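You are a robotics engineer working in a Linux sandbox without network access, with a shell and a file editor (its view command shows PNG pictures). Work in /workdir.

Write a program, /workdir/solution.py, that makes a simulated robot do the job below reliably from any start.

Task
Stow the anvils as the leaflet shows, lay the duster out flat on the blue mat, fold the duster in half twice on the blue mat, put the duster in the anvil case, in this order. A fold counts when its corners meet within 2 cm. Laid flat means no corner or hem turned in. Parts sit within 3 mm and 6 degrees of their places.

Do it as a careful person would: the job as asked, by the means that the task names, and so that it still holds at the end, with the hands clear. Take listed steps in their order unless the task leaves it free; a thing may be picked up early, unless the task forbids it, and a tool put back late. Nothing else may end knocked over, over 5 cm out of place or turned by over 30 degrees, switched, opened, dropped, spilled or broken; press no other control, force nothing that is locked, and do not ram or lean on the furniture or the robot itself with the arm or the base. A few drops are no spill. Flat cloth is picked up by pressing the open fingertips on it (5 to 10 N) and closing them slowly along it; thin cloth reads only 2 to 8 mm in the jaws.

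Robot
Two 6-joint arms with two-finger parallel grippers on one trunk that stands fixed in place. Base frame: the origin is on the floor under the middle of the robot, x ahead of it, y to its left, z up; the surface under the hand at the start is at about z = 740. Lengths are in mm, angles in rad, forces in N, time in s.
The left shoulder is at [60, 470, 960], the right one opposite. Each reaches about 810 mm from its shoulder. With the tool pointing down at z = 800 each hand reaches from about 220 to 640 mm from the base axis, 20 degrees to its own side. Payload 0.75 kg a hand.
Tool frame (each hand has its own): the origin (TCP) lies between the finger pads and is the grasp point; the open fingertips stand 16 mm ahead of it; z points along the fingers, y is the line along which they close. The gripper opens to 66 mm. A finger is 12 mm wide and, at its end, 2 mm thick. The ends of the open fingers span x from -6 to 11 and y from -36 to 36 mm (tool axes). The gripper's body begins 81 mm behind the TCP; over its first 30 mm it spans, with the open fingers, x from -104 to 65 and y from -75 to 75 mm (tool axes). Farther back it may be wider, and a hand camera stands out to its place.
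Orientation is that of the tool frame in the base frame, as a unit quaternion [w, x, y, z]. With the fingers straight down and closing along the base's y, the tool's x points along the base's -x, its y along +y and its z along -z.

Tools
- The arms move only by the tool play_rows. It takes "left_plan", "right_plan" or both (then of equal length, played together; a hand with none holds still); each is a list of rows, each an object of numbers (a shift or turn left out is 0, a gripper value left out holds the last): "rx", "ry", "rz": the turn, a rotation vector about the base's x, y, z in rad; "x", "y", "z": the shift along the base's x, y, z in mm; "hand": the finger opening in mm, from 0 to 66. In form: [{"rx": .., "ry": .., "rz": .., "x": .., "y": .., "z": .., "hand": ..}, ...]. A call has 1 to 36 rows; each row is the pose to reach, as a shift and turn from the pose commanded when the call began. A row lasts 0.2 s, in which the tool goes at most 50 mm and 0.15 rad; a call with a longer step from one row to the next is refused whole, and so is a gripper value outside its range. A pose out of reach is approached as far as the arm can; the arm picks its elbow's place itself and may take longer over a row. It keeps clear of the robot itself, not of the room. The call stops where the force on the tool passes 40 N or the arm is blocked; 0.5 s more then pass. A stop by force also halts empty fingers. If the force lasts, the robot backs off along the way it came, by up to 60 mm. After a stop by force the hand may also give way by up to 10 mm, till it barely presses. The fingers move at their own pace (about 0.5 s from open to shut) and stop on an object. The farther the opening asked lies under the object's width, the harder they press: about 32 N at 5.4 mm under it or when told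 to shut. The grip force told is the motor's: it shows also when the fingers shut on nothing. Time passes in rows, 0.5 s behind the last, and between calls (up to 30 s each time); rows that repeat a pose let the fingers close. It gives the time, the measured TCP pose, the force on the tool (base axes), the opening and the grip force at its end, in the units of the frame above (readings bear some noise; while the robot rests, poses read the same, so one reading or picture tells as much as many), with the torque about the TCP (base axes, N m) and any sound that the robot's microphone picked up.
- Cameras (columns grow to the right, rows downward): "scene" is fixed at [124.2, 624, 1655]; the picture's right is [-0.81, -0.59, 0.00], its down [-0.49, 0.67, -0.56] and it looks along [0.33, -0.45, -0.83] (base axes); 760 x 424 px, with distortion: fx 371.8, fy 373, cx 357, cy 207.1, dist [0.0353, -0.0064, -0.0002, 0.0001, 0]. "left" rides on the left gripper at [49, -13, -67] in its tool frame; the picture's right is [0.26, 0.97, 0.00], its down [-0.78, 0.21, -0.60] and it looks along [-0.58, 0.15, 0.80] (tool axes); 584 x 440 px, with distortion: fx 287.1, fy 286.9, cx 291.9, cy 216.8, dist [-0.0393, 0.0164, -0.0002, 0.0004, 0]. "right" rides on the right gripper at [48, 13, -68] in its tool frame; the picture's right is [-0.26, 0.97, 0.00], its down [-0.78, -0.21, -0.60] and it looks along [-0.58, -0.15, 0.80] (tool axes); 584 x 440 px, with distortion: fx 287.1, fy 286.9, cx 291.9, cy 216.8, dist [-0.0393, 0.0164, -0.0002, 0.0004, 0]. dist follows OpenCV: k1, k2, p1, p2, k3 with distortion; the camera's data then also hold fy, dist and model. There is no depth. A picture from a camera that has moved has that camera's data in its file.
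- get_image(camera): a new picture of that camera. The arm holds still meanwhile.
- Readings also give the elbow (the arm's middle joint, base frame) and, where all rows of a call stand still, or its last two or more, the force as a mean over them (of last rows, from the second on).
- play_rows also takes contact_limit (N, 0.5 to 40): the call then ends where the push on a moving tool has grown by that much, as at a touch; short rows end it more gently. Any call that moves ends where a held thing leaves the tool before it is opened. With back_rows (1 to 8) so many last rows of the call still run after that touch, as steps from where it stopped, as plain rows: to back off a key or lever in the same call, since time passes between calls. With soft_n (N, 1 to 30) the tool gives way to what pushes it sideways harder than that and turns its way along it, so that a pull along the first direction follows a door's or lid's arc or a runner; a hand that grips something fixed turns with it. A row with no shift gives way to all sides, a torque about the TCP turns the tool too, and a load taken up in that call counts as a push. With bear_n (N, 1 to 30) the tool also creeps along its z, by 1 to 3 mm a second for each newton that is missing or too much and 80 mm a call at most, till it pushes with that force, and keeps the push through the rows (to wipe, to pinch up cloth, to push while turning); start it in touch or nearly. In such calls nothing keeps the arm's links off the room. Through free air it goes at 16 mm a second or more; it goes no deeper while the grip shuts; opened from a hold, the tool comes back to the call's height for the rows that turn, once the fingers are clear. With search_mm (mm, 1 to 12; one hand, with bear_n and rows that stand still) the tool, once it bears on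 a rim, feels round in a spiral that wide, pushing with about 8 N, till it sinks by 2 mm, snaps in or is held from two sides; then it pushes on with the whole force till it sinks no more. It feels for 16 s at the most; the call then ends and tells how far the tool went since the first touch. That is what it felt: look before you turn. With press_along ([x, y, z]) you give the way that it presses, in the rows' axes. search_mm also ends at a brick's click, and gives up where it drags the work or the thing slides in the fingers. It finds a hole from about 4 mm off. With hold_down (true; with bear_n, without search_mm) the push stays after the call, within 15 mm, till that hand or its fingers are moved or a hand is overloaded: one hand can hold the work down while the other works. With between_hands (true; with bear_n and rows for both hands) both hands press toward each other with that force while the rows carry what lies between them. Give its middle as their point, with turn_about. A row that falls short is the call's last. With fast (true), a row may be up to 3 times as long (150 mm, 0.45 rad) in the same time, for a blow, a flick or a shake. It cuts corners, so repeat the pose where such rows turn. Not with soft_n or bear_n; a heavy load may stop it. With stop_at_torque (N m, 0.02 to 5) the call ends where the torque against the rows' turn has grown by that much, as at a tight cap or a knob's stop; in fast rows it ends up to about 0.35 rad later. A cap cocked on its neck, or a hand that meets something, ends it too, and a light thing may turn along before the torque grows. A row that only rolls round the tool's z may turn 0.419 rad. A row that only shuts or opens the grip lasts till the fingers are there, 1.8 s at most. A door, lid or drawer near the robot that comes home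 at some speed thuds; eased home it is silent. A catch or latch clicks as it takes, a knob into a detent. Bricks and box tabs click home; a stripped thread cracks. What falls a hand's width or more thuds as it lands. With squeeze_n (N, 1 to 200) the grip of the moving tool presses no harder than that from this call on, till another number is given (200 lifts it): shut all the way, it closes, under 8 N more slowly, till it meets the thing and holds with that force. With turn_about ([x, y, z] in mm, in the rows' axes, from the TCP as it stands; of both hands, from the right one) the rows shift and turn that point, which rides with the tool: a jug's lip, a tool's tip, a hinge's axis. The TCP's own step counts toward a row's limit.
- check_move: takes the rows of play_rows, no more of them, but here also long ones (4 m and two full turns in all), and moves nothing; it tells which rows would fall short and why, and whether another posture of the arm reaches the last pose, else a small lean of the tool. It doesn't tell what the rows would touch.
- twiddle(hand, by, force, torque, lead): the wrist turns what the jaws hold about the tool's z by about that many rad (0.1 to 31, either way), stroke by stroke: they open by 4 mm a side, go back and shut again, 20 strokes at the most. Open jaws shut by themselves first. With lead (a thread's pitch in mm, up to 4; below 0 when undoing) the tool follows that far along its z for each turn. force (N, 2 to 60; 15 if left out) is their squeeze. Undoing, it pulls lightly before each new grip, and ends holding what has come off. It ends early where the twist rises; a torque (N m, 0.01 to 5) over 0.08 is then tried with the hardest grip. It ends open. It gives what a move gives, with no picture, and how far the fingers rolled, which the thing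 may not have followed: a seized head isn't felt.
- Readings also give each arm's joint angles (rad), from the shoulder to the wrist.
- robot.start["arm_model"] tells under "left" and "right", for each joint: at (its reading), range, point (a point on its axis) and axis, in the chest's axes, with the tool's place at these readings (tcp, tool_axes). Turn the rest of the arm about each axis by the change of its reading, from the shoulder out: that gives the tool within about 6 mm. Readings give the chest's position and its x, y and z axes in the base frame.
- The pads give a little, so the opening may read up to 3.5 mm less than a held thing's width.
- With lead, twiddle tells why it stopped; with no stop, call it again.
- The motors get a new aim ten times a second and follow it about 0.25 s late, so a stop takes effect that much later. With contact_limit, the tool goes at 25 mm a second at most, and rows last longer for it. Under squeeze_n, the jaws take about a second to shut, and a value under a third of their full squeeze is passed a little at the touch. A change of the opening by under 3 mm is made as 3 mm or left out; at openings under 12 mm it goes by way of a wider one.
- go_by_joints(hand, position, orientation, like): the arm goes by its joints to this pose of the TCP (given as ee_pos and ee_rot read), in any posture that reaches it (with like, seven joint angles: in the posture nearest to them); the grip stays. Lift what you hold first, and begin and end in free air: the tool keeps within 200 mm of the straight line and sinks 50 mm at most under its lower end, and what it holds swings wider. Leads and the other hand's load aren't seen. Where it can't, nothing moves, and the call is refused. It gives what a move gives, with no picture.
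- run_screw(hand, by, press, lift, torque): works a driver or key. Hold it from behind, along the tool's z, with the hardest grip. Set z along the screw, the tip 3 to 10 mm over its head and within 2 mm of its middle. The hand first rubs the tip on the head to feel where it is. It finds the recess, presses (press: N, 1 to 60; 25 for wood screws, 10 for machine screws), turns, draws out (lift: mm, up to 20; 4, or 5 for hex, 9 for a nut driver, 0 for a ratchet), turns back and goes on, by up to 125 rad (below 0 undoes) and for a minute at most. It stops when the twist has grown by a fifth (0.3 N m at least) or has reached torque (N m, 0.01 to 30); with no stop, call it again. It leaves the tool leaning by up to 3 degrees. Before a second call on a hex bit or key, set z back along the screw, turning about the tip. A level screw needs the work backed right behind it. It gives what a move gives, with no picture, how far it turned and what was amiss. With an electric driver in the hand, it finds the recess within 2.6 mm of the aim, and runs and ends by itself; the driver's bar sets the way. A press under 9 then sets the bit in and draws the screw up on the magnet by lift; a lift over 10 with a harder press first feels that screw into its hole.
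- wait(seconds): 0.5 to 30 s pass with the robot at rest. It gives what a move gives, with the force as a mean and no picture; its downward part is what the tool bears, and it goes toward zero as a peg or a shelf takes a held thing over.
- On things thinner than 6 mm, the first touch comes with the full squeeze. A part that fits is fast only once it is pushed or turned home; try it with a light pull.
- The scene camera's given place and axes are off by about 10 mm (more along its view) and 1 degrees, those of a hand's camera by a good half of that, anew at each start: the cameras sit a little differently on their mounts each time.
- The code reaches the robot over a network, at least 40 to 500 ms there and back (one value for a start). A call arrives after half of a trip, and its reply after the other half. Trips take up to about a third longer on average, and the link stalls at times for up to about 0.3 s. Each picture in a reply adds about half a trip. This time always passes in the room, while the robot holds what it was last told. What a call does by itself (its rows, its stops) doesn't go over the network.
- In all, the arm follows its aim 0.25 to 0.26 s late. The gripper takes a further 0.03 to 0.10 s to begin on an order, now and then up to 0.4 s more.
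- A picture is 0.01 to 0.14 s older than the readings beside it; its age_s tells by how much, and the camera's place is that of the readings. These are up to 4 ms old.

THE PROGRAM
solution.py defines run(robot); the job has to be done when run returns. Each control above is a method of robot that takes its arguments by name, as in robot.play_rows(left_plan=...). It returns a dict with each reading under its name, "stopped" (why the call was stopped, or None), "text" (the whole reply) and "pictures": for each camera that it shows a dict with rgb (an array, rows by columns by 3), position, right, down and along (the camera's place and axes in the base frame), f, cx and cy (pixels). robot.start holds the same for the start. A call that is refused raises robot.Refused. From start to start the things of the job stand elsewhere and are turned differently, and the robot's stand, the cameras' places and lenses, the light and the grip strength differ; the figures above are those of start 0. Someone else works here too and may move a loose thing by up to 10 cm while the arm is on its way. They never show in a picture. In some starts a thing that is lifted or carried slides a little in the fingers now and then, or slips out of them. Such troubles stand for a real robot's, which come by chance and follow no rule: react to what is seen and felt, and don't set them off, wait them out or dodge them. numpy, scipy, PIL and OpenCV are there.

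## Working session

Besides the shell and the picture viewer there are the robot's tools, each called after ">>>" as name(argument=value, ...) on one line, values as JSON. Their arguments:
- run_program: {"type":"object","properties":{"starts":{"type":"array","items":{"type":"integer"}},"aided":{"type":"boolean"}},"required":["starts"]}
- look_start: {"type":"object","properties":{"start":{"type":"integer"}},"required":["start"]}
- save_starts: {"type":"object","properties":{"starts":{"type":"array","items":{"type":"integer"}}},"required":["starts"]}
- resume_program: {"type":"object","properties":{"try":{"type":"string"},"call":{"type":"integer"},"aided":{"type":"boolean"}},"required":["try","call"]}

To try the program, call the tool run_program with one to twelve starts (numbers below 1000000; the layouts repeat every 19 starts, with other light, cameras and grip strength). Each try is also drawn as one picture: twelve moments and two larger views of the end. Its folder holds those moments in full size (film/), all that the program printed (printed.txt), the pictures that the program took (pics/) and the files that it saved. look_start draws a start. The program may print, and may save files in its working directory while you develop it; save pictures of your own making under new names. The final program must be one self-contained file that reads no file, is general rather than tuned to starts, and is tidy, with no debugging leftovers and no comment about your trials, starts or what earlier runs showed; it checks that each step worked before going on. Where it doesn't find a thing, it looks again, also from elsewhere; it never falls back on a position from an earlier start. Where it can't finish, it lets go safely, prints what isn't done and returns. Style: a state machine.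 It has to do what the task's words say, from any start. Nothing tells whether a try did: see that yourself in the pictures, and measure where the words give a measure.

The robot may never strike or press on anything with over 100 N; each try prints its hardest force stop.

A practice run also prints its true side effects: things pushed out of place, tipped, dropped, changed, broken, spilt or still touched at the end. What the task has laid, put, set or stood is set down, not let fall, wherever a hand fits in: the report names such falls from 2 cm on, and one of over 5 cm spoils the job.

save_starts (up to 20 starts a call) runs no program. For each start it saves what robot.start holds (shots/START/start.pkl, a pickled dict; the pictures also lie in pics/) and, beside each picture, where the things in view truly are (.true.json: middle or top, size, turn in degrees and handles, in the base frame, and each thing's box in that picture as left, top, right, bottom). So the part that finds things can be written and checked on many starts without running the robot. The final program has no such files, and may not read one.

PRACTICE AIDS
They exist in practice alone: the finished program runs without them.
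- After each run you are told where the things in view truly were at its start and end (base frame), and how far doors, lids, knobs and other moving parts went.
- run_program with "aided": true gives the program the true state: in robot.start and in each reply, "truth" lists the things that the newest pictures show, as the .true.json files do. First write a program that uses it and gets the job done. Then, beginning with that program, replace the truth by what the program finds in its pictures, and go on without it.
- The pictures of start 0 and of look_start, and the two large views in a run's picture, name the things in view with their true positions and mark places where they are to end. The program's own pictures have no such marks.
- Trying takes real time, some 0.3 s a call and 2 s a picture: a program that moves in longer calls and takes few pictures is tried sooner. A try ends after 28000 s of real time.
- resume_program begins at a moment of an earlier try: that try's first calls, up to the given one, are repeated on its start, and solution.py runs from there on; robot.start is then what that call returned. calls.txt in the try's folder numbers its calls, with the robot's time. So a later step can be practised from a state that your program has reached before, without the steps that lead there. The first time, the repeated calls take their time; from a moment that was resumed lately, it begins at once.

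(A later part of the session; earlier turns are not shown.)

```bash
cd /workdir && wc -l src/*.py dev/*.py && cat src/10_head.py src/30_arm.py src/40_rig.py
```

```text
   155 src/10_head.py
   267 src/20_view.py
    59 src/25_outline.py
   154 src/27_anvil.py
   288 src/30_arm.py
   195 src/40_rig.py
   308 src/50_anvilwork.py
   116 src/55_tow.py
   302 src/60_duster.py
    66 src/70_job.py
    51 dev/a1.py
    29 dev/a2.py
    51 dev/adata.py
    37 dev/base0.py
    30 dev/c0.py
    91 dev/c2.py
    44 dev/c3.py
    20 dev/c4.py
    64 dev/c5.py
    41 dev/c6.py
    46 dev/c7.py
   133 dev/cl.py
    20 dev/e1.py
    36 dev/e10.py
    43 dev/e11.py
    35 dev/e12.py
    12 dev/e13.py
     5 dev/e14.py
     4 dev/e15.py
     5 dev/e16.py
    25 dev/e17.py
     5 dev/e18.py
    33 dev/e2.py
    30 dev/e3.py
    27 dev/e4.py
    16 dev/e5.py
    31 dev/e6.py
    32 dev/e7.py
    16 dev/e8.py
    47 dev/e9.py
    11 dev/ed.py
    70 dev/full.py
    36 dev/kin.py
    10 dev/off.py
    71 dev/rec.py
     6 dev/res.py
    13 dev/setup.py
    40 dev/util.py
  3226 total
"""Stow four anvils in their case, lay the duster flat, fold it twice and put it in the case.

The job is a state machine (class Job). Under it lie:
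  View         one picture of a hand camera, with its colours sorted into classes
  Outline      the duster's outline from above, pieced together from views
  Anvil        an anvil's shape at a pose, which can be fitted to the edges in a view
  Arm          kinematics of one arm, with its errors, sag and friction
  Calibration  a Kalman filter for the arms' errors and the places of mat and case
  Rig          moving and looking
Lengths are in mm, angles in rad, forces in N; places are in the base frame.
"""

from collections import Counter
from contextlib import suppress
from functools import cached_property
from itertools import product

import cv2
import numpy as np
from scipy import ndimage
from scipy.spatial.distance import cdist
from scipy.spatial.transform import Rotation

SIDES = ("left", "right")
DEG = np.pi / 180
UP = np.array([0.0, 0.0, 1.0])
ORIGIN = (np.zeros(3), np.eye(3))

# The gripper, in its tool frame.
OPEN = 66.0
TIP = np.array([4.0, 0.0, 16.0])
GRIPPER_BOXES = (
    ((-35, -54, -135), (35, 54, -78)),
    ((-104, -22, -135), (-35, 22, -96)),
    ((33, -28, -92), (65, 28, -60)),
    ((-30, -30, -215), (30, 30, -135)),
)
PLATFORM = ((-300, -700, 0), (200, 700, 830))

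# The bench and the things on it. The case's own x runs from its front wall to its holes.
BENCH = 740.0
MAT_HALF = 200.0
MAT_TOP = BENCH + 2.0
CASE_BACK, CASE_HALF = 138.0, 104.0
CASE_WALL = 8.0
BLOCK_FRONT = 58.0
BLOCK_TOP = BENCH + 40.0
WALL_TOP = BENCH + 36.0
FELT_TOP = BENCH + 8.0
HOLE_X, HOLE_RADIUS = 100.0, 9.8
HOLE_Y = {"flat": 75.0, "vee": 22.0, "ball": -28.0, "spot": -76.0}
CASE_BOXES = (
    ((-CASE_BACK, -CASE_HALF, 0), (CASE_WALL - CASE_BACK, CASE_HALF, WALL_TOP)),
    ((-CASE_BACK, -CASE_HALF, 0), (CASE_BACK, CASE_WALL - CASE_HALF, WALL_TOP)),
    ((-CASE_BACK, CASE_HALF - CASE_WALL, 0), (CASE_BACK, CASE_HALF, WALL_TOP)),
    ((BLOCK_FRONT, -CASE_HALF, 0), (CASE_BACK, CASE_HALF, BLOCK_TOP)),
)
SHANK, SHANK_RADIUS, VEE_HALF = 24.0, 9.0, 11.7
CLOTH = 283.0
# The bench's front edge and right end, from the middle of the mat.
BENCH_FRONT, BENCH_RIGHT = -230.0, -452.0

# Colour classes of a picture, as bits.
PALE, BLUE, WOOD, FELT, YELLOW, DARK, LIT = 1, 2, 4, 8, 16, 32, 64


class GiveUp(Exception):
    """The job can't be finished."""


class Hitch(Exception):
    """A step went wrong, and can be tried again after letting go and looking."""


# ---------------------------------------------------------------- geometry


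def turn(vector):
    """The rotation matrix of a rotation vector."""
    return cv2.Rodrigues(np.asarray(vector, float))[0]


def turn_of(matrix):
    """The rotation vector of a rotation matrix."""
    return Rotation.from_matrix(matrix).as_rotvec()


def unit(vector):
    return vector / (np.linalg.norm(vector, axis=-1, keepdims=True) + 1e-12)


def length(vector):
    return np.linalg.norm(vector, axis=-1)


def heading(vector):
    return float(np.arctan2(vector[1], vector[0]))


def toward(angle):
    return np.array([np.cos(angle), np.sin(angle), 0.0])


def wrap(angle, period=2 * np.pi):
    return (angle + period / 2) % period - period / 2


def at_height(point, z):
    return np.array([point[0], point[1], z], float)


def level(vector):
    """A vector's level direction."""
    return unit(at_height(vector, 0))


def moved(holds, shift):
    """Poses, by arm, all shifted alike."""
    return {arm: (point + shift, axes) for arm, (point, axes) in holds.items()}


def tool_axes(yaw, tilt=0.0):
    """Fingers down, swung out by tilt toward the heading yaw, and closing across it."""
    return turn(UP * yaw) @ turn([0, -tilt, 0]) @ np.diag([-1.0, 1.0, -1.0])


def between(start, end, share):
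    """The pose at a share of the way from one pose to another."""
    axes = turn(turn_of(end[1] @ start[1].T) * share) @ start[1]
    return start[0] + (end[0] - start[0]) * share, axes


def rows_between(start, end, shift, angle):
    """How many rows of at most this shift and angle lead from one pose to another."""
    return max(length(end[0] - start[0]) / shift, length(turn_of(end[1] @ start[1].T)) / angle)


def box_points(low, high, step=18.0):
    spans = [np.linspace(*ends, 2 + int((ends[1] - ends[0]) / step)) for ends in zip(low, high)]
    return np.reshape(np.meshgrid(*spans), (3, -1)).T


def box_distance(points, low, high):
    return length(points - np.clip(points, low, high))


def to_base(place, points):
    """Points of a thing's own frame in the base frame; place is its x, y and yaw."""
    return np.asarray(points, float) @ turn(UP * place[2]).T + at_height(place, 0)


def to_own(place, points):
    return (np.asarray(points, float) - at_height(place, 0)) @ turn(UP * place[2])


# ---------------------------------------------------------------- the arms


class Arm:
    """One arm's kinematics, as read and as it truly is."""

    JOINTS = [0, 1, 3, 4, 5, 6]
    # From the shoulder to the wrist with the elbow still bent, and from there to the fingertips.
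    REACH, HAND = 588.0, 215.7
    # Spread of the errors: joint zeros, tool shift and turn, base shift and turn, two links.
    SPREAD = np.r_[
        0.01, 0.01, 0.01, 0.045, 0.045, 0.05, [1.0] * 3, [0.005] * 3,
        6.0, 4.0, 4.0, 0.006, 0.008, 0.01, 0.8, 0.8,
    ]  # fmt: skip
    # How far each joint gives under gravity (rad per N m), and how far friction makes it trail.
    SAG = np.array([0.0, 2.75, 2.5, 25.0, 8.0, 0.0]) * 1e-3
    DRAG = np.array([3.0, 2.7, 8.0, 3.0, 3.5, 3.0]) * 1e-3
    DRAG_BY_LOAD = np.array([0.0, 1.67, 0.0, 0.0, 0.0, 0.0]) * 1e-3
    # What the joints' friction adds to the upward force that is read on the way down.
    FRICTION = 3.5

    def __init__(self, side, start, errors):
        model = start["arm_model"][side]
        chest = np.round(start["chest position"])
        self.side = side
        self.sign = 1 if side == "left" else -1
        self.errors = errors
        self.zero = np.array(model["at"])[self.JOINTS]
        self.limits = np.array(model["range"])[self.JOINTS]
        self.pivots = np.array(model["point"])[self.JOINTS] + chest
        self.axles = unit(np.array(model["axis"])[self.JOINTS])
        self.tcp = np.array(model["tcp"]) + chest
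        self.tool = turn(turn_of(np.array(model["tool_axes"]).T))
        self.shoulder = self.pivots[1]
        self.read(start)
        self.lose_aim()

    def read(self, reply):
        self.joints = np.array(reply[self.side + "_joint angles"])[self.JOINTS]
        self.force = np.array(reply[self.side + "_force"])
        self.gap = reply[self.side + "_finger_gap"]

    def lose_aim(self):
        """Take the measured pose for the commanded one, as the robot does after a stop."""
        self.goal = self.joints.copy()
        self.way = np.zeros(6)
        self.press = 0.0
        self.aim = self.chain(self.joints)[:2]
        self.aim_known = False

    def chain(self, joints):
        """The tool's place and axes and each joint's pivot and axle, without errors."""
        axes, shift, pivots, axles = np.eye(3), np.zeros(3), [], []
        for pivot, axle, angle in zip(self.pivots, self.axles, joints - self.zero):
            pivots.append(axes @ pivot + shift)
            axles.append(axes @ axle)
            axes = axes @ turn(axle * angle)
            shift = pivots[-1] - axes @ pivot
        return axes @ self.tcp + shift, axes @ self.tool, np.array(pivots), np.array(axles)

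    def true_chain(self, joints):
        errors = self.errors
        place, axes, pivots, axles = self.chain(joints + errors[:6])
        links = unit(pivots[[2, 4]] - pivots[[1, 2]])
        place = place + errors[18:20] @ links + axes @ errors[6:9]
        lean = turn(errors[15:18])
        shift = self.shoulder + errors[12:15] - lean @ self.shoulder
        axes = lean @ axes @ turn(errors[9:12])
        return lean @ place + shift, axes, pivots @ lean.T + shift, axles @ lean.T

    def pose(self, joints=None):
        """Where the tool truly is, at the present or at given readings."""
        return self.true_chain(self.joints if joints is None else joints)[:2]

    def tip(self):
        place, axes = self.pose()
        return place + axes @ TIP

    def body(self, joints, gap):
        """The centres and radii of balls that stand for the gripper and the arm."""
        place, axes, pivots, _ = self.true_chain(joints)
        own = [box_points(*box) for box in GRIPPER_BOXES]
        for sign in (-1, 1):
            tip = TIP + (0, sign * gap / 2, 0)
            own += [np.linspace(tip, (x, sign * (gap / 2 + 42), -78), 8) for x in (-36, 15)]
        gripper = np.vstack(own) @ axes.T + place
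        links = np.linspace(pivots[[1, 2]], pivots[[2, 4]], 12).reshape(-1, 3)[6:]
        return np.vstack([gripper, links]), np.repeat([0.0, 36.0], [len(gripper), len(links)])

    def error_slopes(self, point):
        """How each error shifts a point that rides on the tool, and turns the tool."""
        place, axes, pivots, axles = self.true_chain(self.joints)

        def about(ways, centre):
            return np.c_[np.cross(ways, point - centre), ways]

        def along(ways):
            return np.c_[ways, np.zeros_like(ways)]

        links = unit(pivots[[2, 4]] - pivots[[1, 2]])
        return np.vstack(
            [about(axles, pivots), along(axes.T), about(axes.T, place), along(np.eye(3)),
             about(np.eye(3), self.shoulder), along(links)]
        ).T  # fmt: skip

    def bearing(self, point):
        return heading(np.asarray(point)[:2] - self.shoulder[:2])

    def distance(self, point):
        return length(np.asarray(point)[:2] - self.shoulder[:2])

    def spare(self, point, axes):
        """How much reach is left with the fingertips at a point; a low wrist reaches less far."""
        wrist = point - self.HAND * axes[:, 2] - self.shoulder - self.errors[12:15]
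        return self.REACH + 0.3 * min(wrist[2], 0) - length(wrist)

    def tip_pose(self, point, axes):
        """The tool's pose with its fingertips at a point, leaning out as far as the reach needs."""
        swing = unit(np.cross(axes[:, 2], point - self.shoulder))
        leans = np.linspace(0, 54 * DEG, 10)
        spares = [self.spare(point, turn(swing * lean) @ axes) for lean in leans]
        axes = turn(swing * np.interp(0, np.maximum.accumulate(spares), leans)) @ axes
        return point + UP * 5 * abs(axes[2, 0]) - axes @ TIP, axes

    def solve(self, place, axes, seed=None):
        """The readings at which the tool truly has this pose, or None if it is out of reach."""
        if seed is None:
            swing = self.bearing(place)
            roll = wrap(heading(np.cross(axes[:, 1], UP)) - swing)
            sign = self.axles[0, 2]
            seed = [sign * swing, 0.4, 1.5, 0.0, 1.1, -sign * roll]
        joints = np.array(seed, float)
        for _ in range(40):
            here, now, pivots, axles = self.true_chain(joints)
            miss = np.r_[place - here, 250 * turn_of(axes @ now.T)]
            if length(miss) < 0.03:
                return joints
            slopes = np.c_[np.cross(axles, here - pivots), 250 * axles]
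            step = np.linalg.solve(slopes @ slopes.T + 20 * np.eye(6), slopes @ miss)
            joints += step * min(1.0, 0.35 / abs(step).max())
            joints = np.clip(joints, self.limits[:, 0] + 0.03, self.limits[:, 1] - 0.03)
        return None

    @staticmethod
    def at_ease(joints):
        """Whether a posture keeps clear of the stretched elbow and the straight wrist."""
        return joints is not None and joints[2] > 0.55 and joints[4] > 0.25 and abs(joints[3]) < 2.2

    def gravity(self, joints, support=0.0):
        """The torque on each joint, in N m, of the arm's weight and a support under the tips."""
        place, axes, pivots, axles = self.chain(joints)
        centres = np.array(
            [pivots[1], 0.3 * pivots[1] + 0.7 * pivots[2], pivots[2:4].mean(axis=0),
             pivots[3:5].mean(axis=0), pivots[4:6].mean(axis=0), place - axes @ [12, 0, 105]]
        )  # fmt: skip
        pull = -9.81e-3 * np.array([0.0, 0.8, 0.33, 0.41, 0.12, 0.6])
        levers = np.array([pull[j:] @ (centres[j:] - pivots[j]) for j in range(6)])
        levers += 1e-3 * support * (place + axes @ TIP - pivots)
        return (np.cross(levers, UP) * axles).sum(axis=1)

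    def command(self, joints):
        """Make these readings the goal; the pose to command leads it by sag and friction."""
        self.way = np.clip(self.way + (joints - self.goal) / 0.001, -1, 1)
        self.goal = joints
        load = self.gravity(joints, self.press)
        lead = (self.DRAG + self.DRAG_BY_LOAD * abs(load)) * self.way - self.SAG * load
        return self.chain(joints + lead)[:2]


class Calibration:
    """Learns the arms' errors and the places of mat and case from the edges in each picture."""

    def __init__(self, start):
        size = len(Arm.SPREAD)
        self.state = np.zeros(2 * size + 6)
        self.part = {"left": slice(0, size), "right": slice(size, 2 * size)}
        self.part.update(mat=slice(2 * size, 2 * size + 3), case=slice(2 * size + 3, None))
        self.spread = np.diag(np.r_[Arm.SPREAD, Arm.SPREAD, np.ones(6)] ** 2)
        self.arms = {side: Arm(side, start, self.state[self.part[side]]) for side in SIDES}
        self.mat = self.state[self.part["mat"]]
        self.case = self.state[self.part["case"]]
        self.empty_holes = list(HOLE_Y)
        self.mounts = {}

    def set_place(self, name, place):
        """Begin anew with a rough place of the mat or the case."""
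        part = self.part[name]
        self.state[part] = place
        self.spread[part, :] = self.spread[:, part] = 0
        self.spread[part, part] = np.diag([20.0, 20.0, 0.06]) ** 2

    def mat_depth(self, points):
        """How far points lie inside the mat's edge."""
        return MAT_HALF - abs(to_own(self.mat, points)[..., :2]).max(axis=-1)

    def surface(self, points):
        """The height of the bench, the mat or the case under points."""
        x, y, _ = np.moveaxis(to_own(self.case, points), -1, 0)
        in_case = (abs(x) < CASE_BACK) & (abs(y) < CASE_HALF)
        areas = [in_case & (x > BLOCK_FRONT), in_case, self.mat_depth(points) > 0]
        return np.select(areas, [BLOCK_TOP, FELT_TOP, MAT_TOP], BENCH)

    def fit_mount(self, side, view):
        """Find how the camera sits on its gripper, from the open fingers in its picture."""
        arm = self.arms[side]
        tcp, axes = arm.chain(arm.joints)[:2]
        told = view.place, view.axes
        place = view.place = axes.T @ (view.place - tcp)
        axes = view.axes = axes.T @ view.axes
        prior = np.diag(np.r_[[5.0] * 3, [0.007] * 3] ** -2.0)
        edges = finger_edges(arm.gap)
        for reach, spread in ((60, 20), (25, 6), (10, 2), (4, 0.8), (3, 0.5)):
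            found, pixels, normals = view.find(edges, reach)
            for _ in range(5):
                misses, _, slopes = view.misses(edges.points[found], pixels, normals)
                weighted = slopes.T * weights(misses, spread)
                off = np.r_[view.place - place, turn_of(view.axes @ axes.T)]
                step = np.linalg.solve(weighted @ slopes + prior, weighted @ misses - prior @ off)
                view.place, view.axes = view.place + step[:3], turn(step[3:]) @ view.axes
        share = (abs(misses) < 0.7).sum() / len(found)
        if side not in self.mounts or share > self.mounts[side][2]:
            self.mounts[side] = (view.place, view.axes, share)
        view.place, view.axes = told

    def set_camera(self, side, view, slack=np.zeros(6)):
        """Give a view its camera's and its tool's true pose."""
        offset, mount, _ = self.mounts[side]
        place, axes = self.arms[side].pose()
        view.place = place + axes @ offset + slack[:3]
        axes = turn(slack[3:]) @ axes
        view.axes = axes @ mount
        view.tool = (view.place - axes @ offset, axes)

    def landmarks(self, view):
        """The edges of mat and case in the base frame, by the name of the thing."""
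        for name, place in (("mat", self.mat), ("case", self.case)):
            eye = to_own(place, view.place)
            edges = mat_edges(eye) if name == "mat" else case_edges(eye, self.empty_holes)
            own = edges.points
            edges.points, edges.ways = to_base(place, own), to_base((0, 0, place[2]), edges.ways)
            yield name, own, edges

    def update(self, side, view):
        """Fit the state to a picture, coarse to fine; returns how many edge points match."""
        arm, size = self.arms[side], len(self.state)
        self.set_camera(side, view)
        view.fingers |= finger_mask(view, arm.gap)
        before = np.r_[self.state, np.zeros(6)]
        spread = np.diag(np.r_[np.zeros(size), [0.5] * 3, [0.0015] * 3] ** 2)
        spread[:size, :size] = self.spread
        spread[self.part[side], self.part[side]] += np.diag(0.01 * Arm.SPREAD) ** 2
        prior = np.linalg.inv(spread)
        slack = np.zeros(6)
        for reach, blur in ((50, 14), (25, 5), (8, 2), (4, 0.8), (3, 0.6)):
            matches = []
            for name, own, edges in self.landmarks(view):
                found, pixels, normals = view.find(edges, reach)
                matches.append((self.part[name], own[found], pixels, normals))
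            for _ in range(4):
                rows, misses = [], []
                by_errors = arm.error_slopes(view.place)
                for part, own, pixels, normals in matches:
                    place = self.state[part]
                    points = to_base(place, own)
                    miss, by_point, by_camera = view.misses(points, pixels, normals)
                    row = np.zeros((len(miss), size))
                    row[:, self.part[side]] = by_camera @ by_errors
                    swing = np.cross(points - at_height(place, 0), by_point)[:, 2]
                    row[:, part] = np.c_[by_point[:, :2], swing]
                    rows.append(np.c_[row, by_camera])
                    misses.append(miss)
                rows, misses = np.vstack(rows), np.concatenate(misses)
                weighted = rows.T * weights(misses, blur)
                sureness = weighted @ rows + prior
                off = np.r_[self.state, slack] - before
                step = np.linalg.solve(sureness, weighted @ misses - prior @ off)
                self.state += step[:size]
                slack += step[size:]
                self.set_camera(side, view, slack)
        matched = int((abs(misses) < 1.0).sum())
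        if matched >= 25:
            self.spread = np.linalg.inv(sureness)[:size, :size]
        else:
            self.state[:] = before[:size]
            self.set_camera(side, view)
        return matched


class Rig:
    """Moves the hands to true poses and takes calibrated pictures."""

    def __init__(self, robot):
        self.robot = robot
        self.calibration = Calibration(robot.start)
        self.arms = self.calibration.arms
        self.white = {}
        self.matched = 0

    def picture(self, camera):
        view = View(self.robot.get_image(camera=camera)["pictures"][camera], self.white.get(camera))
        self.white[camera] = view.white
        return view

    def look(self, arm):
        view = self.picture(arm.side)
        self.matched = self.calibration.update(arm.side, view)
        return view

    def take(self, reply):
        for arm in self.arms.values():
            arm.read(reply)
        return reply

    def wait(self, seconds):
        self.take(self.robot.wait(seconds=seconds))

    def play(self, paths, gaps=None, **options):
        """Play equally long lists of joint readings, by arm."""
        steps, last = [], {arm: arm.aim for arm in paths}
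        for index, readings in enumerate(zip(*paths.values())):
            aims = {arm: arm.command(joints) for arm, joints in zip(paths, readings)}
            parts = 1 + int(max(rows_between(last[arm], aims[arm], 48, 0.145) for arm in paths))
            for share in np.arange(1, parts + 1) / parts:
                poses = {arm: between(last[arm], aims[arm], share) for arm in paths}
                steps.append((poses, gaps[index] if np.ndim(gaps) else gaps))
            last = aims
        for first in range(0, len(steps), 36):
            plans = {arm.side + "_plan": [] for arm in paths}
            for poses, gap in steps[first : first + 36]:
                for arm, (place, axes) in poses.items():
                    change = np.r_[place - arm.aim[0], turn_of(axes @ arm.aim[1].T)]
                    row = dict(zip(("x", "y", "z", "rx", "ry", "rz"), change.tolist()))
                    if gap is not None:
                        row["hand"] = float(gap)
                    plans[arm.side + "_plan"].append(row)
            reply = self.take(self.robot.play_rows(**plans, **options))
            if reply["stopped"] or "out of reach" in reply["text"]:
                for arm in paths:
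                    arm.lose_aim()
                raise Hitch(reply["stopped"] or "a move fell short")
            for arm in paths:
                arm.aim = poses[arm]

    @staticmethod
    def shares(rows):
        """How much of a move is done after each row: steady, then easing to a stop."""
        steps = np.r_[np.ones(max(0, int(np.ceil(rows - 1.0)))), 0.65, 0.3, 0.1]
        return np.cumsum(steps) / steps.sum()

    def swing(self, goals, gap=None):
        """Go to joint readings, by arm, with all joints turning evenly."""
        rows = 0.0
        for arm, joints in goals.items():
            poses = [arm.pose(stage) for stage in np.linspace(arm.goal, joints, 9)]
            rows = max(rows, *(8 * rows_between(*pair, 38, 0.12) for pair in zip(poses, poses[1:])))
        shares = np.r_[0.3 / max(rows, 1.0) * 0.6, self.shares(rows)]
        paths = {arm: arm.goal + np.outer(shares, goals[arm] - arm.goal) for arm in goals}
        self.play(paths, gap)

    def clearance(self, plan):
        """How near the arms come to each other on a list of swings, at each of their stages."""
        now, gaps = {arm: arm.goal for arm in self.arms.values()}, []
        for goals in plan:
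            for stage in zip(*(np.linspace(now[arm], goals.get(arm, now[arm]), 12) for arm in now)):
                (left, radii), (right, others) = (arm.body(at, 50) for arm, at in zip(now, stage))
                gaps.append((cdist(left, right) - radii[:, None] - others).min())
            now.update(goals)
        return gaps

    def rest(self, arm):
        """The readings at which an arm is out of the other's way."""
        point = np.array([320.0, 300 * arm.sign, 1030.0])
        return arm.solve(*arm.tip_pose(point, tool_axes(-0.6 * arm.sign)))

    def go(self, goals, gap=None):
        """Swing to readings, by arm, in an order that keeps the arms clear of each other."""
        plans = [[goals]]
        for aside in (False, True):
            for first, second in (self.arms.values(), reversed(self.arms.values())):
                turns = [{arm: goals[arm]} for arm in (first, second) if arm in goals]
                plans.append([{second: self.rest(second)}] * aside + turns)
        for plan in plans:
            gaps = self.clearance(plan)
            if gaps[-1] > 8 and min(gaps) > min(30, gaps[0] - 4, gaps[-1] - 4):
                break
        else:
            raise Hitch("the arms are in each other's way")
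        for step in plan:
            self.swing(step, gap)
        for arm, joints in goals.items():
            if not arm.aim_known:
                self.take_aim(arm, joints)

    def line(self, goals, gap=None, step=20.0, **options):
        """Go straight to true poses, by arm, by at most step a row."""
        starts = {arm: arm.pose(arm.goal) for arm in goals}
        shares = self.shares(max(rows_between(starts[arm], goals[arm], step, 0.08) for arm in goals))
        poses = {arm: [between(starts[arm], goals[arm], share) for share in shares] for arm in goals}
        self.follow(poses, gap, **options)

    def follow(self, poses, gaps=None, **options):
        """Play equally long lists of true poses, by arm."""
        paths = {}
        for arm in poses:
            path = [arm.goal]
            for pose in poses[arm]:
                path.append(arm.solve(*pose, seed=path[-1]))
                if path[-1] is None:
                    raise Hitch(f"a pose is out of the {arm.side} arm's reach")
            paths[arm] = path[1:]
        self.play(paths, gaps, **options)

    def grip(self, arms, gaps, **options):
        """Move only the fingers, one opening a row."""
        self.play({arm: [arm.goal] * len(gaps) for arm in arms}, gaps, **options)

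    def take_aim(self, arm, joints):
        """Go to readings in free air by an absolute command, so that the command is known."""
        place, axes = arm.command(joints)
        reply = self.robot.go_by_joints(
            hand=arm.side,
            position=place.tolist(),
            orientation=np.roll(Rotation.from_matrix(axes).as_quat(), 1).tolist(),
            like=np.insert(joints, 2, 0.0).tolist(),
        )
        arm.aim, arm.aim_known = (place, axes), True
        if self.take(reply)["stopped"]:
            arm.lose_aim()

    def reach(self, holds, gap=None):
        """Swing to holds, by arm. A hold is a point for the fingertips and the tool's axes."""
        goals = {arm: arm.solve(*arm.tip_pose(*hold)) for arm, hold in holds.items()}
        if any(joints is None for joints in goals.values()):
            raise Hitch("a hold is out of reach")
        self.go(goals, gap)

    def park(self, *arms):
        goals = {arm: self.rest(arm) for arm in arms}
        if any(abs(arm.goal - joints).max() > 0.01 for arm, joints in goals.items()):
            self.go(goals, OPEN)

    def carry(self, *stages, step=20.0, gap=None):
        """Lead the fingertips through a list of holds, from the first, at which they are."""
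        legs = [
            1e-6 + max(rows_between(start[arm], end[arm], step, 0.09) for arm in start)
            for start, end in zip(stages, stages[1:])
        ]
        ends, poses = np.cumsum(legs), {arm: [] for arm in stages[0]}
        for done in self.shares(ends[-1]) * ends[-1]:
            leg = min(np.searchsorted(ends, done), len(legs) - 1)
            share = 1 - (ends[leg] - done) / legs[leg]
            for arm, path in poses.items():
                path.append(arm.tip_pose(*between(stages[leg][arm], stages[leg + 1][arm], share)))
        self.follow(poses, gap)

    def rise(self, arms, height, step=20.0):
        """Move the hands straight up; a stretched arm leans its tool to do so."""
        holds = {}
        for arm in arms:
            arm.press = 0.0
            place, axes = arm.pose(arm.goal)
            holds[arm] = (place + axes @ TIP, axes)
        self.carry(holds, moved(holds, UP * height), step=step)

    def touch(self, holds, force):
        """Lower the fingertips to holds on a surface, till they press on it with this force."""

        def pose(arm, height):
            return arm.tip_pose(*moved(holds, UP * height)[arm])

        for arm in holds:
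            arm.press = 2.0
        self.line({arm: pose(arm, 2.0) for arm in holds}, step=10)
        for height in (1.0, 0.0, -1.0, -2.0, -3.0):
            lacks = {arm: force + Arm.FRICTION - arm.force[2] for arm in holds}
            weak = [arm for arm in holds if lacks[arm] > 1]
            if not weak:
                break
            for arm in weak:
                arm.press += min(lacks[arm], force + 2)
            self.follow({arm: [pose(arm, height)] for arm in weak})
```

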